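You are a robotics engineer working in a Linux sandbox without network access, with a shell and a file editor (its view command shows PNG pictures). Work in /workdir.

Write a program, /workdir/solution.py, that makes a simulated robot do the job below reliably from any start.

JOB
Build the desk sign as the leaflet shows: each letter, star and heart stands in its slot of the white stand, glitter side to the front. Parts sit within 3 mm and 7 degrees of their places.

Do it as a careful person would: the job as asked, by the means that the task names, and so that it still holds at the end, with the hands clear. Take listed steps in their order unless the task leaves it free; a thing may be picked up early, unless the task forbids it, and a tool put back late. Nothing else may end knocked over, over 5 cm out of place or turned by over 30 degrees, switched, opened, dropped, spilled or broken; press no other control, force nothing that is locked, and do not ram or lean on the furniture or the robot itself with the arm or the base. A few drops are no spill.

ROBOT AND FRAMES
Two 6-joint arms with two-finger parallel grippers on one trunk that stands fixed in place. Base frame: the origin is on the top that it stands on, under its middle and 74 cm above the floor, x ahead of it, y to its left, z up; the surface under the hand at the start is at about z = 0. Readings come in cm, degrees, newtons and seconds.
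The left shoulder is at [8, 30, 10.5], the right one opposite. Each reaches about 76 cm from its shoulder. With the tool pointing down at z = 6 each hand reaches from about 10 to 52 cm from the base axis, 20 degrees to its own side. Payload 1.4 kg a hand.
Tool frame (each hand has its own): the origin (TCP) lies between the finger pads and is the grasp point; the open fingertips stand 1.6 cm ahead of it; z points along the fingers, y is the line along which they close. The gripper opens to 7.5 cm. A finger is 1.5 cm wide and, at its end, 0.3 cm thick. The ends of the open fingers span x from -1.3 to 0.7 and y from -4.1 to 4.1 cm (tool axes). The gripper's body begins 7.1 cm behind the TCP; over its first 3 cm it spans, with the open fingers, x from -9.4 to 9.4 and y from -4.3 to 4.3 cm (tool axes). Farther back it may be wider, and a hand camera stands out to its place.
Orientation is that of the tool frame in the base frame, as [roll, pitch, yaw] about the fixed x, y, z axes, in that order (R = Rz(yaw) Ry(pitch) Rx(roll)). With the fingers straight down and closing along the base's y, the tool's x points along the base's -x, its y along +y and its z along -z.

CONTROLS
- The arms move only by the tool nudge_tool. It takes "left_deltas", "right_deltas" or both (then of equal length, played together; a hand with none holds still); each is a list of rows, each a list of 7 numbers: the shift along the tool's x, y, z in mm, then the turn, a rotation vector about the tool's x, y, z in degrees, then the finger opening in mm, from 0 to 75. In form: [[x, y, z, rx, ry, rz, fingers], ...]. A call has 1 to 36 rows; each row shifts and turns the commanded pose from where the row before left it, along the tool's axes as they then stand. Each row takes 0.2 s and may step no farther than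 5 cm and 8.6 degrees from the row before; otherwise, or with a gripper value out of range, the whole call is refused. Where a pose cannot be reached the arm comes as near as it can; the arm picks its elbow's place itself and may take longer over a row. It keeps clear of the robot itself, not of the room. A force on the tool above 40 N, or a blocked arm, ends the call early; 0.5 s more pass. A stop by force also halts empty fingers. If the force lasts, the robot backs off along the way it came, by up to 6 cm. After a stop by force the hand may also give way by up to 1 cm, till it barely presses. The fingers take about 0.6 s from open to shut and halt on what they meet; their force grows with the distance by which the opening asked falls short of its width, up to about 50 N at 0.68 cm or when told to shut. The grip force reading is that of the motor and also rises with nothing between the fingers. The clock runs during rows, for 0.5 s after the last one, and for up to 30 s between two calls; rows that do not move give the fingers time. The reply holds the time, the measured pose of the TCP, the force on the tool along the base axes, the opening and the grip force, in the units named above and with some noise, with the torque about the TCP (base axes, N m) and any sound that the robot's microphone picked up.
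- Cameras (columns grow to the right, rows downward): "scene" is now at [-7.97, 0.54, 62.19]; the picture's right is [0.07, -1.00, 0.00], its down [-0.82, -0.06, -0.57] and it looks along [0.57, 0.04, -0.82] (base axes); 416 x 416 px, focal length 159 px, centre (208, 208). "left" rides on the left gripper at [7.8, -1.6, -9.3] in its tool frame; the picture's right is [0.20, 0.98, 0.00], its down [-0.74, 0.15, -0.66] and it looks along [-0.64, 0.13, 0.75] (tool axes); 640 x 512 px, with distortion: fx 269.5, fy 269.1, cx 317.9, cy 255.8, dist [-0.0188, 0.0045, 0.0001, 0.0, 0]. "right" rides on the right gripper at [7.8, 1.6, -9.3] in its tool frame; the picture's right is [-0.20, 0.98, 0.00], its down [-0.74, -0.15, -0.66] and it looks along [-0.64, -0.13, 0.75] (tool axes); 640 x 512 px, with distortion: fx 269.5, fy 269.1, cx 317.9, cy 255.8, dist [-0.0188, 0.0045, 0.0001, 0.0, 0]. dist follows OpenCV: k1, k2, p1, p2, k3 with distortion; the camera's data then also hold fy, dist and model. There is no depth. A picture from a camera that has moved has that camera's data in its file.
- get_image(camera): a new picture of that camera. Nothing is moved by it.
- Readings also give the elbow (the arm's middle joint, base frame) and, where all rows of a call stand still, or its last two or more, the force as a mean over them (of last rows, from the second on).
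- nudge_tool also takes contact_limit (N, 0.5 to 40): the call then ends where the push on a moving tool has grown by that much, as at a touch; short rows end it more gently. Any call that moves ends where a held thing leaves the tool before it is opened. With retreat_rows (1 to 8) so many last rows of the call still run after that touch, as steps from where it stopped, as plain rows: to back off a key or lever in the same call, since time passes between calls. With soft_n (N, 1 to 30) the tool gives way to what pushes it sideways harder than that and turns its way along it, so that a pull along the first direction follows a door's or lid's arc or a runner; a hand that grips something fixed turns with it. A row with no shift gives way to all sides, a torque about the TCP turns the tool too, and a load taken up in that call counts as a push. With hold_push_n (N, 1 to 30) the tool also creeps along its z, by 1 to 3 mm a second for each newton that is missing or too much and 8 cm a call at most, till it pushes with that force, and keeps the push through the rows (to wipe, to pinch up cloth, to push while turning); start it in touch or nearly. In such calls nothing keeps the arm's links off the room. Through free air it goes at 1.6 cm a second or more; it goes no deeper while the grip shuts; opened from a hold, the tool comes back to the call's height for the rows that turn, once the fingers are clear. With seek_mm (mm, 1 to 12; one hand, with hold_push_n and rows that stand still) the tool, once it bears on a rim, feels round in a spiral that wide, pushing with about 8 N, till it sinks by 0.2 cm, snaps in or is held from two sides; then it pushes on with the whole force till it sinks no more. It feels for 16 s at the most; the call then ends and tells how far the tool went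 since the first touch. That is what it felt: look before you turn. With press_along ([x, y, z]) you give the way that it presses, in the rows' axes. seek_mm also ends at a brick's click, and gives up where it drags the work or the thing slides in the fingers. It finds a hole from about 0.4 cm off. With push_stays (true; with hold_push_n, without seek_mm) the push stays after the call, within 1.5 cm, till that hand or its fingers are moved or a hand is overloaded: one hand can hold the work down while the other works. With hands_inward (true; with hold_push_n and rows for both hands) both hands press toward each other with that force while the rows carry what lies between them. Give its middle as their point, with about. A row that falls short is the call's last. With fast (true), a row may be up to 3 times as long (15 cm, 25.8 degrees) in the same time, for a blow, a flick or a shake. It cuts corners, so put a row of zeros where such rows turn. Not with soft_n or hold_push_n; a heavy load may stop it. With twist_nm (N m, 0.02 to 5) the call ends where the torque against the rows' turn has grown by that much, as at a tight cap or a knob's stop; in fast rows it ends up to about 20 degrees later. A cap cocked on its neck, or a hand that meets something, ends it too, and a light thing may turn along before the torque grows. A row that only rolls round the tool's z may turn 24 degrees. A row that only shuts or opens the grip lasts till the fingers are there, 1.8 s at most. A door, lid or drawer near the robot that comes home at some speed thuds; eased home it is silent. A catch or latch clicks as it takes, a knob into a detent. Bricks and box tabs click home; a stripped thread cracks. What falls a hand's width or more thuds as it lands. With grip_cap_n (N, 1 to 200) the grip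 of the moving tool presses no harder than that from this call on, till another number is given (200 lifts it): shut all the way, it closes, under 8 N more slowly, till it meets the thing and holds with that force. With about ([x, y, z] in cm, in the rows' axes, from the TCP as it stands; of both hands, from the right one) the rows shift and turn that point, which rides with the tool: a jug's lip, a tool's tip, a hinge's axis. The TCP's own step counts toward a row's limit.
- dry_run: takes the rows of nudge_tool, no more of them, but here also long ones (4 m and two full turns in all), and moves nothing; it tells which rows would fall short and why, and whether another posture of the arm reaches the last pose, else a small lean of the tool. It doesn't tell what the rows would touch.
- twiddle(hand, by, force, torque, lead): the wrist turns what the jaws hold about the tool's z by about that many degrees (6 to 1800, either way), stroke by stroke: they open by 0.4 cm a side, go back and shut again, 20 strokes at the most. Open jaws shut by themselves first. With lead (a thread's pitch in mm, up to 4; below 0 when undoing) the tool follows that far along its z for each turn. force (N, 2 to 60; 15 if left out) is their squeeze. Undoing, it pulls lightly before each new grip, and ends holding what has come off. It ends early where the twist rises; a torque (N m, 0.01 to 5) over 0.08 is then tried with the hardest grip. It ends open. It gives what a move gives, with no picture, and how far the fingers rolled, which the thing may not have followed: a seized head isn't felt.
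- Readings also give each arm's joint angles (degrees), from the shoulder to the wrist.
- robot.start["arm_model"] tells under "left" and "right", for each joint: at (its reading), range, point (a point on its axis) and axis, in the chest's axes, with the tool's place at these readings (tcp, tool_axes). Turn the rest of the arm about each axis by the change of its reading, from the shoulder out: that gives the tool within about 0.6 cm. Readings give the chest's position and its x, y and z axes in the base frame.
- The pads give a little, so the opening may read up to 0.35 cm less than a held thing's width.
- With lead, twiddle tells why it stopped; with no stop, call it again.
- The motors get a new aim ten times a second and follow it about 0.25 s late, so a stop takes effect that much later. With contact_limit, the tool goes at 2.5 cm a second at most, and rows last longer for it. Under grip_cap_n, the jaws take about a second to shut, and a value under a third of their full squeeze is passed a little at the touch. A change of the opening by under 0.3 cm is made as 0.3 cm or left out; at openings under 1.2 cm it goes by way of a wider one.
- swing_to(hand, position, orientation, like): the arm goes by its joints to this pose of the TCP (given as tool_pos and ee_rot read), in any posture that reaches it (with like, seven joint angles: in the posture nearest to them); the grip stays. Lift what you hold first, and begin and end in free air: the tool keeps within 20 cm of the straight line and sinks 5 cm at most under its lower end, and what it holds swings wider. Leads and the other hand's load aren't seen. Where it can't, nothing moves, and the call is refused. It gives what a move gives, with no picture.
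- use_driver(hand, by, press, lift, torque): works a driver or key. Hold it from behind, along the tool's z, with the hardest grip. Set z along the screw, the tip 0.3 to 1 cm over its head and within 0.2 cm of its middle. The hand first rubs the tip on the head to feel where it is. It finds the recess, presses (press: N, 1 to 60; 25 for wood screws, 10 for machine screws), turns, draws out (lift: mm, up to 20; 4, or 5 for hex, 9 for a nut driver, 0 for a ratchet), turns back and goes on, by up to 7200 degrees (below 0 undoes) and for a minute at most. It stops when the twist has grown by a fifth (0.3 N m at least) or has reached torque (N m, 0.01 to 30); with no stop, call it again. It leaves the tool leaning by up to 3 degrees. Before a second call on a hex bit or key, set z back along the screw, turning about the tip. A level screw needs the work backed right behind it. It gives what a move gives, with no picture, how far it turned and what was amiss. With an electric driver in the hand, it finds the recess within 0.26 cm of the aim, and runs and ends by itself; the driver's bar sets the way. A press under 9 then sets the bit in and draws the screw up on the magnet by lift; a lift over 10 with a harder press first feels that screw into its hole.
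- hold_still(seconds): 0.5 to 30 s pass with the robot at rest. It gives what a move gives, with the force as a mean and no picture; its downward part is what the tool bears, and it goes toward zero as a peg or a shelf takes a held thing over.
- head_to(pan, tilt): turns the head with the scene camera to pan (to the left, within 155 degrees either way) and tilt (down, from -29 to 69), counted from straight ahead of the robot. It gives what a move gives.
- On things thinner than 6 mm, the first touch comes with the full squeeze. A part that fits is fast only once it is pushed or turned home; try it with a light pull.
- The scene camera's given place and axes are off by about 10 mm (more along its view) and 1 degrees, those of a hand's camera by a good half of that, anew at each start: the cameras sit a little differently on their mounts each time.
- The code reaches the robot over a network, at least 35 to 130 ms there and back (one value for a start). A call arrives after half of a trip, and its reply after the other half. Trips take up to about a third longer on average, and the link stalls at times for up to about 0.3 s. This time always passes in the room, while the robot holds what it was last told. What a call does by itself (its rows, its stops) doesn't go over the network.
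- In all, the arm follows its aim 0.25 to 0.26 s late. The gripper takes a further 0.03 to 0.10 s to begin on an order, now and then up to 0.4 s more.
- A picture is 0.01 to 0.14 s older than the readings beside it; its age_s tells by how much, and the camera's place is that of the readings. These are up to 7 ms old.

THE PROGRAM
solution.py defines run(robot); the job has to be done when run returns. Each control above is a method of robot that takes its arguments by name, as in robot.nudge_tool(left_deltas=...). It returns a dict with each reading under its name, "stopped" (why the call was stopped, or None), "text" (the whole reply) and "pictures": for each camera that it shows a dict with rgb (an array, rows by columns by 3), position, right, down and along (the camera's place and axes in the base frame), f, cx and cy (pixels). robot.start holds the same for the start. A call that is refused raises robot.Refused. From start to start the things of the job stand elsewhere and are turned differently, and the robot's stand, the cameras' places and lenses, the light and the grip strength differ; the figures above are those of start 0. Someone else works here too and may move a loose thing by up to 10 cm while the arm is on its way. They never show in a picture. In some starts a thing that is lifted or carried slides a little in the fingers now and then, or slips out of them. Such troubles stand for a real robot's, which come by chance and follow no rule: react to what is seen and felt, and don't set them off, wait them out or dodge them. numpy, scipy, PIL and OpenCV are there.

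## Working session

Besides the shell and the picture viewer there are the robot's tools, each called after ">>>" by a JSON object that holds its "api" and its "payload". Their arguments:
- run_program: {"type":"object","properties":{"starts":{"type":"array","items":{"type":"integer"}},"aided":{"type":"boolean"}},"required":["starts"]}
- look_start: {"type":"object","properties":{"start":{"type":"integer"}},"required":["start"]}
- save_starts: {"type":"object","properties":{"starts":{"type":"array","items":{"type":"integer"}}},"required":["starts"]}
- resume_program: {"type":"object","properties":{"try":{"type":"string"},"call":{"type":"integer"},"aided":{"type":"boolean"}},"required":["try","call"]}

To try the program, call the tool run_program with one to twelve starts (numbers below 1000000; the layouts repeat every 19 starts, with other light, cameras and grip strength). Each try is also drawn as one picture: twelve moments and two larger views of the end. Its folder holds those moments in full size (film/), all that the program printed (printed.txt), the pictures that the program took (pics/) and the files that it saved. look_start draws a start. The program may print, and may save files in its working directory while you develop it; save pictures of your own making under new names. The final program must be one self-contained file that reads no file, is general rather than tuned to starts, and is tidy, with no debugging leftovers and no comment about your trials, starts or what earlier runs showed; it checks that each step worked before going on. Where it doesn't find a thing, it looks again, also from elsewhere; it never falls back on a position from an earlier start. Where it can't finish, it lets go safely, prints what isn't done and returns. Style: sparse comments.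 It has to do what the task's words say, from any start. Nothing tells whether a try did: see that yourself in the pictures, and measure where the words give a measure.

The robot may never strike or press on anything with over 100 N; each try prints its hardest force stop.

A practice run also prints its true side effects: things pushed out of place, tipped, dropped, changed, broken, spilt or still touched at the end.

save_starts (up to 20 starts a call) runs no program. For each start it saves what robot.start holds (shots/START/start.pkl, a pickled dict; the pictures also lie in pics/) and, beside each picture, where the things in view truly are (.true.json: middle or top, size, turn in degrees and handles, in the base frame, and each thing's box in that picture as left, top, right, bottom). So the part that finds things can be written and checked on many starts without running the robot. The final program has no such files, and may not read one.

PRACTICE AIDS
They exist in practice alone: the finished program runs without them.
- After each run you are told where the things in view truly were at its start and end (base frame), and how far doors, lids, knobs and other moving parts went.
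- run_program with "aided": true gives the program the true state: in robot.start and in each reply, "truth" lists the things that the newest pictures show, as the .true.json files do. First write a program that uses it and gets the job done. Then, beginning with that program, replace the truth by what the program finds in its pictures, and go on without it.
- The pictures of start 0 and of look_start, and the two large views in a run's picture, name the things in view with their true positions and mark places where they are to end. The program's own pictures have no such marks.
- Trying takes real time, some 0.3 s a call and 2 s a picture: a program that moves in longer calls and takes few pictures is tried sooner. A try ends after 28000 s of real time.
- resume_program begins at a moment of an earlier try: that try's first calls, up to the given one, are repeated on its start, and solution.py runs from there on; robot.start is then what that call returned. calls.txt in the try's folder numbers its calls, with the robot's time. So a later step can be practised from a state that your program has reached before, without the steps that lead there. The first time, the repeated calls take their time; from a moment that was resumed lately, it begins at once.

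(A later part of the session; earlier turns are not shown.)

```bash
cd /workdir; cat src/g_plan.py
```

```text
# ---------------------------------------------------------------- planning

REST = np.array([0, -40, 112, 45, 0, 0]) * DEG
LEAN_COSTS = {20: 0, 25: 0.03, 15: 0.05, 30: 0.1, 10: 0.15, 35: 0.2, 5: 0.3, 40: 0.35, 0: 0.45, -5: 0.6, -10: 0.7,
              -20: 0.9, -30: 1.2}
GRIP_HEIGHT = 3.7
CRUISE = 12.5  # clears the finished sign
Grip = collections.namedtuple("Grip", "T width cost")  # T is the tool's pose on the part


def grasp(side, lean, height=GRIP_HEIGHT):
    """The tool's pose on a part's faces; its camera looks along the part's x for side 0, the other way for 1."""
    return tool_at((0, 0, height), side * np.pi, lean * DEG) @ pose(-PAD)


def pinches(name):
    """Frames between opposite edges of a part that the fingers can close on (along y), with width and cost."""
    rim = np.vstack([np.linspace(a, b, 25) for loop in (TAB, part_loops(name)[0])
                     for a, b in zip(loop, np.roll(loop, -1, 0))])
    for angle in np.arange(0, 180, 15) * DEG:
        across, along = (rim @ turn((0, 0, angle))[:2, :2]).T
        for middle in np.arange(along.min() + 0.3, along.max() - 0.3, 0.3):
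            under, near = (np.abs(along - middle) < reach for reach in (0.35, 1.25))
            low, high = across[near].min(), across[near].max()
            touched = [along[under & (np.abs(across - end) < 0.04)] for end in (low, high)]
            if all(map(len, touched)) and high - low < 5.9:
                T = UPRIGHT @ planar(0, 0, 0, angle) @ planar((low + high) / 2, middle, 0, np.pi / 2)
                yield T, high - low, sum(0.3 for patch in touched if np.ptp(patch) < 0.25)


@functools.cache
def grips_on(name):
    """The grips in which a part can be set into a slot, and all others."""
    upright = [Grip(grasp(side, lean, height), THICKNESS, cost + extra) for lean, cost in LEAN_COSTS.items()
               for side in (0, 1) for height, extra in ((GRIP_HEIGHT, 0), (4.4, 0.1))]
    others = [Grip(grasp(side, lean, height) @ pose(-0.7 * INWARD), THICKNESS, cost) for lean in range(50, 330, 15)
              for side in (0, 1) for height, cost in ((0.7, 0.1), (3.4, 0.3))]
    for (T, width, cost), face, side, lean in itertools.product(pinches(name), (0, 1), (0, 1), (-20, -5, 10, 25, 40)):
        tool = tool_at((0, 0, 0), side * np.pi, lean * DEG) @ pose((0.05, 0, -1.15))
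        tool = lifted(tool, -0.45 - apply(tool, Gripper.TIP[:3])[:, 2].min())
        others.append(Grip(T @ pose(R=turn((face * np.pi, 0, 0))) @ tool, width, 0.2 + cost + abs(lean - 10) / 80))
    return upright, others


def standoff(part, T, way):
    """How far back along way the fingers clear a part that they would hold with the tool at T."""
    return 0.55 + (apply(part.pose(), part.points) @ way).max() - (apply(T, Gripper.TIP) @ way).min()


class Space:
    """What a hand has to keep clear of just now."""

    def __init__(self, world, hand, width=None, ignored=(), alone=False):
        self.hand = hand
        boxes = [(pose((0, 0, -5)), (200, 200, 5)), (pose((0, 0, 30)), (3.5, 3.5, 40)), (pose(), (5.3, 5.3, 4))]
        boxes += [(thing.pose() @ pose(centre), half) for thing in world.things
                  if thing.found and thing is not hand.part and thing not in ignored for centre, half in thing.boxes]
        boxes += [(spot.pose() @ pose(ANY_PART[0]), ANY_PART[1]) for spot in world.spots if spot.unseen and spot.thing.found]
        self.back, self.halves = np.array([inv(T) for T, _ in boxes]), np.array([half for _, half in boxes])
        self.own = hand.gripper.spheres(round(max(hand.width, hand.opening) if width is None else width, 1))
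        if hand.part and hand.part not in ignored:
            centre, half = hand.part.boxes[0]
            grid = np.array(list(itertools.product(np.linspace(-1, 1, 5), (-1, 1), np.linspace(-1, 1, 6))))
            self.own = np.vstack([self.own, np.c_[apply(hand.part.T, centre + grid * half), np.zeros(len(grid))]])
        other, = (h for h in world.hands if h is not hand)
        T, arm = other.skeleton(REST if alone else other.joints.read)
        S = other.gripper.spheres(round(other.width, 1))
        self.others = np.vstack([arm, moved_spheres(T, np.vstack([S[:25], S[25::7] + (0, 0, 0, 0.8)]))])
        self.others[:, 3] += 1
        self.feet = np.array([(*h.kinematics.base, 6.5) for h in world.hands])

    def box_gaps(self, P):
        d = np.abs(P @ self.back[:, :3, :3].transpose(0, 2, 1) + self.back[:, None, :3, 3]) - self.halves[:, None]
        return (np.linalg.norm(np.maximum(d, 0), axis=2) + np.minimum(d.max(2), 0)).min(0)

    def gap(self, q):
        T, arm = self.hand.skeleton(q)
        own = moved_spheres(T, self.own)
        S = np.vstack([own, arm])
        return min((self.box_gaps(S[:, :3]) - S[:, 3]).min(), sphere_gap(S, self.others),
                   sphere_gap(own, np.vstack([self.feet, arm[:3]])))

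    def lowest(self, q):
        own = moved_spheres(self.hand.forward(q), self.own)
        return (own[:, 2] - own[:, 3]).min()

    def sees(self, camera, target):
        P = np.linspace(camera, target, 25)
        P = P[np.linalg.norm(P - target, axis=1) > 3.5]
        return self.box_gaps(P).min() > 0.3 and sphere_gap(np.c_[P, np.zeros(len(P))], self.others) > -1

    def raised(self, q, height):
        """The posture with the fingertips that much higher, tilted only as far as need be."""
        k = self.hand.kinematics
        T, _, axes = k.chain(q)
        for tilt in range(0, 70, 4):
            higher, spare = k.solve(pose(T[:3, 3] + (0, 0, height), turn(-tilt * DEG * axes[1]) @ T[:3, :3]))
            if spare > 3 * DEG:
                return higher
        return q

    def follow(self, postures):
        """Rows along straight legs in joint space, slow near things; None if they come too near."""
        ends = [(self.hand.forward(q)[:3, 3], self.gap(q)) for q in (postures[0], postures[-1])]
        path, gap = [], ends[0][1]
        for a, b in zip(postures, postures[1:]):
            fine, i = [a, *self.hand.line(a, b, 0.25)], 0
            while i < len(fine) - 1:
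                i = min(i + int(np.clip(gap * 3, 2, 12)), len(fine) - 1)
                gap, at = self.gap(fine[i]), self.hand.forward(fine[i])[:3, 3]
                if gap < min(2, *(max(g - 0.25, 0.8 * g) - 0.1 + 0.12 * max(0, np.linalg.norm(at - p) - 4) for p, g in ends)):
                    return None
                if not self.hand.kinematics.reaches(fine[i]):
                    return None
                path.append(fine[i])
        return path

    def path(self, goal):
        start, rng = self.hand.commanded(), np.random.default_rng(0)
        heights = (0, 3, 6, 9, 13)
        ups = [{h: self.raised(q, h) if h else q for h in heights} for q in (start, goal)]
        far = np.linalg.norm((self.hand.forward(goal) - self.hand.forward(start))[:2, 3]) > 7
        costs = [{h: h + 3 * far * max(0, CRUISE - self.lowest(q)) for h, q in up.items()} for up in ups]
        pairs = sorted(itertools.product(heights, heights), key=lambda pair: costs[0][pair[0]] + costs[1][pair[1]])
        span = self.hand.kinematics.span
        for attempt in range(400):
            h0, h1 = pairs[attempt % len(pairs)]
            out, down = [ups[0][h] for h in heights if h <= h0], [ups[1][h] for h in heights[::-1] if h <= h1]
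            between = []
            if attempt >= len(pairs):
                share = rng.uniform(0, 1, 6) * (1, 0, 0, 0, 1, 1) + rng.uniform(0, 1) * np.array([0, 1, 1, 1, 0, 0])
                via = out[-1] + share * (down[0] - out[-1])
                via += (rng.normal(size=6) * (12, 10, 10, 12, 12, 12) - (0, 12, 0, 0, 0, 0)) * DEG
                between = [np.clip(via, span[:, 0] + 5 * DEG, span[:, 1] - 5 * DEG)]
            path = self.follow(out + between + down)
            if path:
                return path
        return None


def sphere_gap(A, B):
    squares = np.sum(A[:, :3] ** 2, 1)[:, None] + np.sum(B[:, :3] ** 2, 1) - 2 * A[:, :3] @ B[:, :3].T
    return (np.sqrt(np.maximum(squares, 0)) - A[:, 3:] - B[:, 3]).min()


def viewpoints(hands, target, line=None, elevation=45, distance=24, unlike=()):
    """Postures in which a camera looks at a point, the best first: along a line either way, and unlike other views."""
    options, used = [], [unit(target - view.T[:3, 3]) for view in unlike]
    for hand, a, e, d in itertools.product(hands, np.arange(0, 360, 15), (25, 35, 45, 55, 65), (16, 20, 24, 29, 35, 43)):
        ray = turn((0, 0, a * DEG)) @ (np.cos(e * DEG), 0, -np.sin(e * DEG))
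        T = tool_at(target - d * ray, a * DEG, (74 - e) * DEG) @ pose(-hand.camera.T[:3, 3])
        q, spare = hand.solve(T)
        if spare > 5 * DEG:
            cost = abs(e - elevation) / 25 + 3 * abs(np.log(d / distance)) + 0.1 * np.abs(q - hand.commanded()).sum()
            if line is None:
                cost += sum(4 * max(0, ray @ other - 0.5) for other in used)
            else:
                cost += 3 - 3 * (ray @ line) ** 2 / (ray[0] ** 2 + ray[1] ** 2 + (ray[2] * line[2]) ** 2)
                cost += sum(15 * max(0, ray @ other - 0.88) for other in used)
            options.append((cost, hand, q, target - d * ray))
    for _, hand, q, camera in sorted(options, key=lambda option: option[0]):
        yield hand, q, camera


class Router:
    """Finds the grips, and the slots to regrip in, by which a part can get to its place."""

    def __init__(self, world, part, setbacks):
        self.world, self.part, self.setbacks = world, part, setbacks
        self.spaces = {hand: Space(world, hand, 2.2, [part], alone=True) for hand in world.hands}
        self.goal = world.stand.spots[SIGN.index(part.name)]
        self.free = [spot for spot in world.spots if spot.thing.found and not spot.unseen and spot.part in (None, part)]
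        self.grips = list(itertools.product(world.hands, (0, 1), LEAN_COSTS))
        self.costs = {}

    def cost_at(self, hand, T):
        q, spare = hand.solve(T)
        spare = min(spare, hand.solve(lifted(T, 3.2))[1], hand.solve(lifted(T, 5.4))[1] + 2 * DEG) / DEG if spare > 0 else 0
        gap = self.spaces[hand].gap(q) if spare > 3 else 0
        return 0.15 * max(0, 9 - spare) + 2 * max(0, 0.8 - gap) if gap > 0.25 else np.inf

    def cost(self, spot, flipped, grip):
        hand, side, lean = grip
        key = spot, hand, side ^ flipped, lean
        if key not in self.costs:
            self.costs[key] = self.cost_at(hand, spot.pose() @ grasp(side ^ flipped, lean))
        return self.costs[key]

    def onward(self, state, depth):
        """The cost of the best way on from a (spot, flipped) with that many moves at most, and its first grip."""
        if state == (self.goal, 0):
            return 0, None
        if (state, depth) not in self.costs:
            best = np.inf, None
            stops = [(self.goal, 0)] if depth == 1 else list(itertools.product(self.free, (0, 1)))
            for grip in self.grips if depth else ():
                first = 1 + LEAN_COSTS[grip[2]] + self.cost(*state, grip) + self.setback(state, grip)
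                for stop in stops if first < best[0] else ():
                    if stop != state and first + self.cost(*stop, grip) < best[0]:
                        total = first + self.cost(*stop, grip) + self.detour(stop) + self.onward(stop, depth - 1)[0]
                        best = min(best, (total, grip), key=lambda option: option[0])
            self.costs[state, depth] = best
        return self.costs[state, depth]

    def setback(self, state, grip):
        """Grips like those that have led to trouble are less welcome."""
        return sum(0.3 * np.exp(-abs(grip[2] - other[2]) / 10) for *where, other in self.setbacks
                   if where == [self.part, state] and other[:2] == grip[:2])

    def detour(self, stop):
        return 0.4 if stop[0].thing is self.world.stand and stop != (self.goal, 0) else 0

    def first_grip(self):
        for depth in (1, 2, 3):
            cost, grip = self.onward((self.part.spot, self.part.flipped), depth)
            if cost < depth + 1.2 or (grip and depth == 3):
                return grip
        return None

    def next_stop(self, hand, T):
        """Where a hand should put the part if it holds it with the tool at T, and the cost from there on."""
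        options = []
        for stop in itertools.product(self.free, (0, 1)) if abs(T[1, 1]) > 0.9 and T[2, 2] < -0.3 else ():
            cost = self.cost_at(hand, stop[0].pose(stop[1]) @ T)
            if cost < np.inf:
                options.append((cost + self.detour(stop), stop))
        for depth in (0, 1, 2):
            ranked = [(cost + self.onward(stop, depth)[0], stop) for cost, stop in options]
            cost, stop = min(ranked, key=lambda option: option[0], default=(np.inf, None))
            if cost < np.inf and (cost < depth + 1.6 or depth == 2):
                return stop, cost
        return None, np.inf


class Relay(Router):
    """Finds how to take up a part that lies loose, and how to pass it on till a hand can set it into a slot."""

    def __init__(self, world, part, setbacks):
        super().__init__(world, part, setbacks)
        self.upright, self.others = grips_on(part.name)
        self.partner = dict(zip(world.hands, world.hands[::-1]))

    def fit_together(self, giver, held, grip):
        """Whether the other hand can take a grip while the giver holds on."""
        def swept(hand, grip):
            shut, wide = (hand.gripper.spheres(round(grip.width + extra, 1)) for extra in (0, 1.5))
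            return moved_spheres(grip.T, np.vstack([shut, wide, wide[::2] - np.r_[3 * INWARD, 0]]))
        return (INWARD @ held.T[:3, :3].T @ grip.T[:3, :3] @ INWARD < 0.5
                and sphere_gap(swept(giver, held), swept(self.partner[giver], grip)) > 0.8)

    def finishers(self, giver, held):
        """Grips of the other hand in which it can go on to a slot, the best first."""
        taker = self.partner[giver]
        if taker not in self.costs:
            ranked = [(grip.cost + self.next_stop(taker, grip.T)[1], grip) for grip in self.upright]
            self.costs[taker] = [grip for cost, grip in sorted(ranked, key=lambda r: r[0]) if cost < np.inf]
        return (grip for grip in self.costs[taker] if self.fit_together(giver, held, grip))

    def loose_grips(self):
        """Cost, hand, grip and opening for each way to reach the part as it lies."""
        space = functools.cache(lambda hand, opening: Space(self.world, hand, opening, [self.part], alone=True))
        tried = [grip for part, state, grip in self.setbacks if part is self.part and state is None]
        for hand, grip in itertools.product(self.world.hands, self.upright + self.others):
            T = self.part.pose() @ grip.T
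            way = -T[:3, :3] @ INWARD
            if way[2] < 0.5:
                continue
            spare = min(hand.solve(pose(shift) @ T)[1] for shift in (0 * way, 6 * way, 3 * UP)) / DEG
            for back, room in itertools.product((0, 0.2, 0.4), (2, 1.2)) if spare > 3 else ():
                opening = round(min(grip.width + room, 7.5), 1)
                gaps = (space(hand, opening).gap(hand.solve(pose((back + d) * way) @ T)[0]) for d in (0, 0.7, 2.5, 5))
                if next(gaps) > 0.08 and (gap := min(gaps)) > 0.25:
                    cost = grip.cost + back + (2 - room) / 3 + 0.1 * max(0, 9 - spare) + max(0, 0.7 - gap) + 1 - way[2]
                    cost += sum(0.5 * np.exp(-np.linalg.norm(step_of(inv(old.T) @ grip.T) * (1, 1, 1, 3, 3, 3))) for old in tried)
                    yield cost, hand, grip._replace(T=grip.T @ pose(-back * INWARD)), opening
                    break

    def loose_grip(self):
        best = np.inf, None
        for cost, hand, grip, opening in sorted(self.loose_grips(), key=lambda option: option[0])[:150]:
            if cost < best[0] and not self.next_stop(hand, grip.T)[0]:
                cost += 0.8
                if cost < best[0] and not any(self.finishers(hand, grip)):
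                    cost += 0.8
            best = min(best, (cost, (hand, grip, opening)), key=lambda option: option[0])
        return best[1]

    def passes(self, giver):
        """The other hand's grips that bring the part on, each with a posture in which the giver can offer it."""
        held, taker = Grip(inv(self.part.T), giver.width, 0), self.partner[giver]
        between = (grip for grip in sorted(self.others, key=lambda grip: grip.cost) if apply(grip.T, PAD)[2] < 2.2
                   and self.fit_together(giver, held, grip) and any(self.finishers(taker, grip)))
        for grip in itertools.chain(itertools.islice(self.finishers(giver, held), 10), itertools.islice(between, 20)):
            for q in itertools.islice(self.meetings(giver, grip), 3):
                yield grip, q

    def meetings(self, giver, grip):
        rng, taker, options = np.random.default_rng(len(self.setbacks)), self.partner[giver], []
        places = np.c_[rng.uniform((18, -14, 17), (42, 14, 28), (4000, 3)), Rotation.random(4000, rng).as_rotvec()]
        for T in steps(places) @ pose(-self.part.middle):
            tools = {giver: T @ inv(self.part.T), taker: T @ grip.T}
            pointing = max(tool[2, 2] for tool in tools.values())
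            if pointing < 0.2:
                spare = min(hand.solve(tool @ pose(-back * INWARD))[1] for hand, tool in tools.items() for back in (0, 8))
                if spare > 5 * DEG:
                    options.append((pointing - min(spare / DEG, 15) / 15, [hand.solve(tool)[0] for hand, tool in tools.items()]))
        for _, postures in sorted(options, key=lambda option: option[0]):
            arms, grippers = [], []
            for hand, q in zip((giver, taker), postures):
                T, arm = hand.skeleton(q)
                arms.append(arm)
                grippers.append(moved_spheres(T, hand.gripper.spheres(4.0)))
            gaps = [sphere_gap(arms[0], np.vstack([arms[1], grippers[1]])), sphere_gap(arms[1], grippers[0]),
                    self.spaces[giver].gap(postures[0]) - 2, self.spaces[taker].gap(postures[1]) - 2]
            if min(gaps) > 2:
                yield postures[0]


class Slot:
    """Where a slot may truly lie, given the places at which a tab came down on its rim."""

    GRID = np.stack(np.meshgrid(*[np.linspace(-0.4, 0.4, 41)] * 2), -1)

    def __init__(self, doubt):
        self.odds = (1 + np.sum((self.GRID / (0.2 * doubt, 0.14 * doubt)) ** 2, 2)) ** -3
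        self.drifts = []

    def missed(self, above, landed):
        self.drifts.append(landed - above)
        self.odds *= 1 - 0.8 * np.exp(-np.sum((self.GRID - 0.3 * above - 0.7 * landed) ** 2, 2) / 0.09 ** 2)

    def aim(self):
        best = self.GRID.reshape(-1, 2)[cv2.GaussianBlur(self.odds, (0, 0), 3).argmax()]
        return best - 0.7 * np.clip(np.sum(self.drifts, 0) / (len(self.drifts) + 1), -0.15, 0.15)
```

```bash
cd /workdir; cat src/h_job.py
```

```text
# ---------------------------------------------------------------- the job

MOST_EFFORTS, MOST_TROUBLES = 30, 30


class Job:
    def __init__(self, robot):
        self.world = World(robot)
        self.hands, self.setbacks, self.current = self.world.hands, [], None
        self.efforts, self.failed_landings = collections.Counter(), collections.Counter()

    def partner(self, hand):
        return self.hands[1 - self.hands.index(hand)]

    def travel(self, hand, q, opening=None):
        width = None if opening is None else max(opening, hand.width)
        path = Space(self.world, hand, width).path(q)
        if not path:
            raise Trouble(f"no free path for the {hand.name} hand")
        hand.move(path, opening)

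    def rest(self, hand):
        if np.abs(hand.commanded() - REST).max() > 5 * DEG:
            self.travel(hand, REST)

    def lift_clear(self, hand, floor=CRUISE + 2):
        space, start = Space(self.world, hand), hand.commanded()
        height = floor - space.lowest(start)
        if height > 0:
            ups = [start, *(space.raised(start, h) for h in np.linspace(0, height, 6)[1:])]
            hand.move([q for a, b in zip(ups, ups[1:]) for q in hand.line(a, b, 0.8)])

    def withdraw(self):
        """Takes both hands straight up and out of the head camera's way, and notes what they have lost."""
        for hand in sorted(self.hands, key=lambda h: h.part is not None):
            if hand.part:
                hand.set_fingers(0)
                if hand.width < 0.6:
                    hand.part.lose()
                    hand.part = None
            if not hand.part and hand.opening < 2.2:
                hand.set_fingers(max(2.2, hand.width + 1))
            self.lift_clear(hand)
            self.rest(hand)

    # ------------------------------------------------------------ looking

    def aim(self, target, eye=None, floor=CRUISE - 3, **wishes):
        """Points the camera of eye, or else of any empty hand, at a place. Gives the hand, if one can get there."""
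        spaces = {hand: Space(self.world, hand, alone=eye is None) for hand in self.hands}
        for hand, q, camera in viewpoints([eye] if eye else [h for h in self.hands if not h.part], target, **wishes):
            if spaces[hand].lowest(q) > floor and spaces[hand].gap(q) > 3 and spaces[hand].sees(camera, target):
                if eye is None:
                    self.rest(self.partner(hand))
                self.travel(hand, q)
                return hand
        return None

    def look_at(self, target, eye=None, carrier=None, **wishes):
        hand = self.aim(target, eye, **wishes)
        return hand and self.world.see(hand, carrier)

    def survey(self):
        """Finds the board, the stand and the holders, or checks that they are still in their places."""
        world = self.world
        self.withdraw()
        view = world.picture(None)
        if not world.board.found and not world.find(view, world.board, 0.45):
            raise Trouble("the board was not found")
        for thing in world.carriers:
            thing.doubt(spread((0.3, 0.3, 0), (0, 0, 1)))
        supports = world.take_in(view).supports
        wanted = [thing for thing in world.carriers if thing.astray or supports[thing].share < 0.55]
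        for thing in wanted:
            world.find(view, thing, 0.55)
        for thing in wanted:
            self.locate(thing)
        if any(spot.unseen for spot in world.spots):
            self.identify()

    def locate(self, thing):
        """Looks for a thing with a hand's camera: where the head's camera hints at it, then all along the board."""
        world = self.world
        places = [thing.hint] * 2 + [world.board.pose() @ pose((x, 0, 0)) for x in (-28, 0, 28)]
        for place, (aside, elevation) in zip(places, itertools.cycle(((90, 50), (60, 60)))):
            hand = self.aim(apply(place, (0, 0, 3)), floor=CRUISE + 1, distance=35, elevation=elevation,
                            line=heading(place, aside))
            if hand and world.find(world.picture(hand), thing, 0.7):
                return
        raise Trouble(f"the {thing.name} was not found")

    def identify(self):
        """Finds which part stands in which of the holders' slots, and which way it faces."""
        world = self.world
        spots, parts = [spot for spot in world.spots if spot.unseen], list(world.parts.values())
        costs, doubtful = {spot: [] for spot in spots}, spots
        for aside, elevation, distance in ((90, 45, 29), (70, 35, 24), (110, 35, 24), (90, 45, 20), (60, 45, 29)):
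            for holder in world.holders[::-1]:
                centres = [spot.pose()[:3, 3] for spot in doubtful if spot.thing is holder]
                view = centres and self.look_at(np.mean(centres, 0) + (0, 0, 3), carrier=holder, distance=distance,
                                                elevation=elevation, line=heading(holder.pose(), aside))
                for spot in holder.spots if view else ():
                    costs[spot] += world.misfits(view, spot, parts)
            table = np.array([np.mean(costs[spot] or [np.ones((len(parts), 2))], 0) for spot in spots])
            pairs = list(zip(*linear_sum_assignment(table.min(2))))
            doubtful = [spots[i] for i, k in pairs if table[i, k].min() > np.sort(table[i], None)[1] - 0.02]
            if not doubtful:
                break
        if not all(costs.values()):
            raise Trouble("some slots could not be seen")
        for i, k in pairs:
            spots[i].unseen = False
            parts[k].enter(spots[i], int(table[i, k].argmin()))

    def confirm(self, part):
        """Gives a picture that shows a part in its slot. A part that isn't there counts as lost."""
        views = []
        for elevation in (35, 45, 25):
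            view = self.look_at(part.centre(), carrier=part.spot.thing, floor=CRUISE, line=part.pose()[:3, 1],
                                elevation=elevation, unlike=views)
            if view and borne_out(view.supports[part], 0.55):
                return view
            views += [view] if view else []
        part.lose()
        raise Trouble(f"the {part.name} isn't in its slot")

    def recover(self, part):
        """Searches for a lost part: where the head's camera shows something, where it fell, then everywhere."""
        world, below, tried = self.world, part.centre() * (1, 1, 0) + 2 * UP, []

        def strays(view):
            return sorted(world.strays(view, part), key=lambda place: np.linalg.norm(place - below)) if view else []

        def places():
            seen = strays(world.see(None))
            yield from [*seen[:1], below, *seen[1:4]]
            areas = apply(world.board.pose(), list(itertools.product((0, -30, 30), (12, -8, -26), [0])))
            for area in sorted(areas, key=lambda place: np.linalg.norm(place - below)):
                yield from strays(self.look_at(area, floor=CRUISE + 1, distance=35, elevation=65))[:2]
        self.withdraw()
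        for place in places():
            if all(np.linalg.norm(place - other) > 3 for other in tried):
                tried.append(place)
                if self.examine(part, place):
                    return
        self.efforts[part] += 8
        raise Trouble(f"the {part.name} was not found")

    def examine(self, part, place):
        """Looks at a place from several sides, and tells whether the part lies there."""
        world, views, cutouts = self.world, [], []
        floor = max(CRUISE - 3, place[2] + 7)
        for elevation, least in ((65, None), (45, None), (45, 0.55), (40, 0.3)):
            view = self.look_at(place, floor=floor, elevation=elevation, distance=22, unlike=views)
            if not view:
                return False
            if not views:
                near = [(np.linalg.norm(other - place), *other) for other in world.strays(view, part)]
                if min(near, default=[np.inf])[0] > 10:
                    return False
                place = np.array(min(near)[1:])
            views.append(view)
            cutouts.append(world.cutout(view, part, place))
            if least:
                T = world.make_out(part, cutouts, place)
                if purity(cutouts, part.points, T) > 0.5 and world.readmit(view, part, T, least):
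                    self.look_at(part.centre(), floor=floor, line=part.pose()[:3, 1], distance=20, unlike=[view])
                    return True
        return False

    def inspect(self, hand):
        """Sees how a part sits in the fingers: with the hand's own camera if that faces it, else with the other."""
        world, part, other = self.world, hand.part, self.partner(hand)

        def seen(view, cutouts):
            cutouts.append(world.cutout(view, part, part.centre()))
            return world.refit(view, part, cutouts)

        def look(cutouts):
            return self.look_at(part.centre(), other, line=part.pose()[:3, 1], elevation=30, distance=19,
                                unlike=[c.view for c in cutouts if c.view.eye is other])

        def measured():
            own, cutouts = world.see(hand), []
            if not part.held_flat() and seen(own, cutouts):
                return True
            for _ in range(3):
                view = look(cutouts)
                if view and seen(view, cutouts):
                    look(cutouts)
                    world.see(hand)
                    return True
            return False
        self.rest(other)
        self.lift_clear(hand, CRUISE)
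        if not measured():
            self.rest(other)
            self.travel(hand, hand.solve(tool_at((27, -5 * hand.gripper.side, 20), 0, 20 * DEG))[0])
            measured()
        hand.unsure, hand.inspected = False, True
        self.rest(other)

    # ------------------------------------------------------------ handling

    def come_over(self, hand, target, check, opening=None):
        """Goes to target(), after a look from a safe height."""
        space, q = Space(self.world, hand), hand.solve(target())[0]
        if space.lowest(q) < CRUISE - 1.5:
            self.travel(hand, space.raised(q, CRUISE - space.lowest(q)), opening)
            check()
        self.travel(hand, hand.solve(target())[0], opening)
        check()

    def settle(self, hand, target, point, tolerance, tries):
        """Brings the tool to target() until a point of it lies within tolerance of its place."""
        for attempt in range(tries):
            q, spare = hand.solve(target())
            if spare < 1 * DEG:
                raise Trouble(f"the {hand.name} hand can't reach")
            aim = q - (np.mean(hand.lags[-3:], 0) if hand.lags else hand.approach(q)[1])
            hand.move(hand.approach(aim)[0])
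            hand.lags.append(np.clip(hand.joints.read - aim, -2.5 * hand.FRICTION, 2.5 * hand.FRICTION))
            miss = inv(target()) @ hand.tool.pose()
            shift, across = target()[:3, :3] @ (apply(miss, point) - point), target()[:3, 1]
            shift = np.array([shift @ np.cross(across, UP), shift @ across, shift[2]])
            if (np.abs(shift) < np.multiply(tolerance, 1 + attempt / 4)).all():
                return

    def close_in(self, hand, part, grip, way, opening):
        """Comes at a part from the direction way, and shuts the fingers on it."""
        world, carrier = self.world, part.spot and part.spot.thing

        def back(distance):
            return pose(distance * way) @ part.pose() @ grip.T

        def miss():
            return (back(0) - hand.tool.pose())[:3, 3]

        def check():
            view = world.see(hand, carrier)
            if not carrier and purity([world.cutout(view, part, part.centre())], part.points, part.pose()) < -0.4:
                raise Trouble(f"the {part.name} isn't where it was")
        clear = standoff(part, back(0), way)
        self.come_over(hand, lambda: back(clear + (0.8 if carrier else 2.5)), check, opening)
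        hand.lags = []
        self.settle(hand, lambda: back(clear), np.zeros(3), (0.25, 0.12, 0.6), 3)
        try:
            hand.shift(way * (miss() @ way + (0 if carrier else 0.2)), 0.6)
            check()
            for _ in range(0 if carrier else 3):
                if 0.15 < np.linalg.norm(miss()) < 1:
                    hand.shift(miss(), 0.2)
            if np.linalg.norm(miss()) > 1:
                raise Trouble(f"the {hand.name} hand didn't get to the {part.name}")
            hand.set_fingers(0)
            if abs(hand.width - grip.width + 0.1) > 0.4 + 0.1 * (grip.width - THICKNESS):
                raise Trouble(f"the {part.name} wasn't gripped")
        except Trouble:
            hand.set_fingers(opening)
            hand.shift(way * clear, 0.6)
            raise

    def pick(self, part, hand, side, lean):
        world, grip, holder = self.world, Grip(grasp(side, lean), THICKNESS, 0), part.spot.thing
        q = hand.solve(part.pose() @ grip.T)[0]
        opening = next((w for w in (3.4, 2.8) if Space(world, hand, w, [part], True).gap(q) > 0.6), 2.2)
        self.rest(self.partner(hand))
        try:
            self.close_in(hand, part, grip, UP, opening)
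        except Trouble:
            if not holder.astray:
                self.confirm(part)
            raise
        holder.doubt(spread((0.05, 0.05, 0), (0, 0, 0.3)))
        part.doubt(spread((0.03, 0.05, 0.01), (1.5, 0.5, 1.5)))
        part.hand_to(hand.tool)
        part.align()
        world.see(hand)
        hand.hold(part, unsure=False)
        hand.shift(2.6 * UP, 0.3)
        holder.doubt(spread((0.08, 0.08, 0), (0, 0, 0.5)))
        part.slip(0.02, (0.5, 0.4, 0.4))
        self.check_grip(hand)

    def gather(self, part, hand, grip, opening):
        """Takes up a part that lies loose."""
        self.rest(self.partner(hand))
        try:
            self.close_in(hand, part, grip, -(part.pose() @ grip.T)[:3, :3] @ INWARD, opening)
        except Trouble:
            part.lose()
            raise
        part.place(hand.tool, inv(grip.T), spread(0.03, 0.4))
        hand.hold(part, unsure=True)
        hand.shift(3 * UP, 0.3)
        self.check_grip(hand)

    def hand_over(self, giver):
        world, part, taker = self.world, giver.part, self.partner(giver)
        self.rest(taker)
        space = Space(world, giver)
        grip, q = next((plan for plan in Relay(world, part, self.setbacks).passes(giver) if space.path(plan[1])), (None, None))
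        if not grip:
            raise Trouble(f"no way was found to pass on the {part.name}")
        self.setbacks.append((part, None, grip))
        self.travel(giver, q)
        self.check_grip(giver)
        part.doubt(spread(0.2, 1.5), pose(part.middle))
        self.look_at(part.centre(), taker, line=part.pose()[:3, 1], distance=19)
        self.close_in(taker, part, grip, -(part.pose() @ grip.T)[:3, :3] @ INWARD, min(grip.width + 1.6, 7.5))
        way = -giver.tool.pose()[:3, :3] @ INWARD
        clear = standoff(part, giver.tool.pose(), way)
        part.place(taker.tool, inv(grip.T), spread(0.03, 0.4))
        taker.hold(part, unsure=True)
        giver.part = None
        giver.set_fingers(min(giver.width + 1.4, 7.5))
        giver.shift((clear + 3) * way, 0.6)
        self.rest(giver)

    def check_grip(self, hand, carrier=None):
        if hand.width < 0.6:
            raise Trouble(f"the {hand.part.name} has slipped out")
        hand.part.slip((0.01, 0.005, 0.01), (0.1, 0.15, 0.1))
        hand.unsure |= missing(self.world.see(hand, carrier).supports[hand.part], 5) and not hand.inspected

    def place(self, hand, spot, flipped):
        """Feels a part into a slot. If it doesn't go in, it stays in the hand, to be inspected."""
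        part, rounds = hand.part, self.failed_landings[hand.part]
        slot, bias = Slot(1 + rounds / 3), np.zeros(3)

        def above(height):
            return lifted(spot.pose() @ pose(bias) @ inv(spot.T) @ spot.seat(flipped) @ inv(part.T), SLOT_DEPTH + height)

        def check():
            spot.thing.doubt(spread((0.02, 0.02, 0.003), (0.01, 0.01, 0.06)))
            self.check_grip(hand, spot.thing)

        def foot():
            return (inv(spot.pose()) @ part.pose())[:3, 3]
        self.rest(self.partner(hand))
        self.come_over(hand, lambda: above(2), check)
        hand.lags = []
        for _ in range(min(5 + 2 * rounds, 10)):
            if hand.unsure:
                return
            bias[:2] = slot.aim()
            self.settle(hand, lambda: above(0.5), part.T[:3, 3], (0.05, 0.05, 0.3), 1)
            check()
            self.settle(hand, lambda: above(0.5), part.T[:3, 3], (0.05, 0.05, 0.3), 4)
            start = foot()
            hand.shift((max(SLOT_DEPTH - 0.8 - start[2], -1.8)) * UP, 0.15)
            for _ in range(2):
                if 0.2 < foot()[2] < SLOT_DEPTH - 0.17:
                    hand.shift((-foot()[2] - 0.2) * UP, 0.2)
            if foot()[2] < 0.35:
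                return self.release(hand, spot, flipped)
            slot.missed(start[:2], foot()[:2])
            hand.unsure = abs(foot()[2] - SLOT_DEPTH) > 0.2
            hand.shift(max(SLOT_DEPTH + 1.5 - foot()[2], 1.5) * UP, 0.3)
            spot.thing.doubt(spread((0.08, 0.08, 0), (0, 0, 0.3)))
            part.slip((0.03, 0.02, 0.03), (0.3, 0.8, 0.2))
        self.failed_landings[part] += 1
        hand.unsure = True

    def release(self, hand, spot, flipped):
        part, hand.part = hand.part, None
        part.enter(spot, flipped, spread((0.06, 0.06, 0.05), (0.7, 0.7, 2)))
        spot.thing.doubt(spread((0.08, 0.08, 0), (0, 0, 0.3)))
        hand.set_fingers(2.2)
        space, start = Space(self.world, hand), hand.commanded()
        hand.shift(2.5 * UP, 0.4)
        hand.move(hand.line(hand.commanded(), space.raised(start, 5), 0.6))
        if missing(self.world.see(hand).supports[part]):
            self.confirm(part)

    def set_down(self, hand):
        """Lays what a hand holds on a free piece of the board."""
        self.rest(self.partner(hand))
        space = Space(self.world, hand)
        for x, y in itertools.product((20, 28, 36, 44), np.arange(40, -20, -5) * -hand.gripper.side):
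            T = tool_at((x, y, 12), 0, 20 * DEG)
            q, spare = hand.solve(lifted(T, BOARD_TOP + 0.4 - space.lowest(hand.solve(T)[0])))
            if spare > 3 * DEG and space.gap(q) > 0.3 and space.gap(space.raised(q, 1.5)) > 1.7 and space.path(q):
                self.travel(hand, q)
                hand.set_fingers(min(hand.width + 2, 7.5))
                hand.part.lose()
                hand.part = None
                return self.withdraw()
        raise Trouble(f"no room was found to lay down the {hand.part.name}")

    # ------------------------------------------------------------ the whole

    def deliver(self, hand):
        self.efforts[hand.part] += 1
        if self.efforts[hand.part] > MOST_EFFORTS:
            return self.set_down(hand)
        if hand.unsure:
            self.inspect(hand)
        stop, _ = Router(self.world, hand.part, self.setbacks).next_stop(hand, inv(hand.part.T))
        return self.place(hand, *stop) if stop else self.hand_over(hand)

    def fetch(self, parts):
        """Takes up the part that is under way, else the first that can be moved."""
        parts = sorted(parts, key=lambda part: part is not self.current)
        for part in itertools.takewhile(lambda part: part.spot, parts):
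            grip = Router(self.world, part, self.setbacks).first_grip()
            if grip:
                self.current = part
                self.efforts[part] += 1
                self.setbacks.append((part, (part.spot, part.flipped), grip))
                return self.pick(part, *grip)
        self.current = part = next((part for part in parts if not part.spot), parts[0])
        self.efforts[part] += 1
        if not part.found:
            return self.recover(part)
        plan = Relay(self.world, part, self.setbacks).loose_grip()
        if not plan:
            self.efforts[part] += 4
            part.lose()
            raise Trouble(f"no way was found to take up the {part.name}")
        self.setbacks.append((part, None, plan[1]))
        return self.gather(part, *plan)

    def is_done(self, part):
        return part.spot is self.world.stand.spots[SIGN.index(part.name)] and not part.flipped

    def next_parts(self):
        for names in STEPS:
            parts = [self.world.parts[name] for name in names]
            parts = [part for part in parts if not self.is_done(part) and self.efforts[part] < MOST_EFFORTS]
            if parts:
                return parts
        return []

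    def audit(self):
        """Looks over the sign. A part that doesn't sit right is to be done again."""
        unchecked = [part for part in self.world.parts.values() if self.is_done(part)]
        for part in unchecked:
            part.doubt(spread((0.03, 0.03, 0.15), (1, 1.5, 0)))
        while unchecked:
            view = self.confirm(unchecked[len(unchecked) // 4])
            for part in [part for part in unchecked if borne_out(view.supports[part], 0.55)]:
                unchecked.remove(part)
                if not is_near(part.spot.T, part.T, 0.3, 7):
                    part.leave()
                    raise Trouble(f"the {part.name} doesn't sit right")

    def build(self):
        troubles, fresh = 0, False
        while troubles < MOST_TROUBLES:
            try:
                if not fresh or any(thing.astray for thing in self.world.carriers):
                    self.survey()
                    fresh = True
                holder = next((hand for hand in self.hands if hand.part), None)
                if holder:
                    self.deliver(holder)
                elif self.next_parts():
                    self.fetch(self.next_parts())
                else:
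                    return self.audit()
            except Trouble as trouble:
                print(f"Looking again: {trouble}.")
                troubles, fresh = troubles + 1, False
                for hand in self.hands:
                    hand.unsure = True

    def finish(self):
        for hand in self.hands:
            with contextlib.suppress(Trouble):
                if hand.part:
                    self.set_down(hand)
        try:
            self.withdraw()
        except Trouble as trouble:
            print(f"The hands may not be clear: {trouble}.")
        left = [name for name, part in self.world.parts.items() if not self.is_done(part)]
        print("Not done: " + ", ".join(left) + "." if left else "The sign is built.")


def run(robot):
    job = Job(robot)
    try:
        job.build()
    finally:
        job.finish()
```

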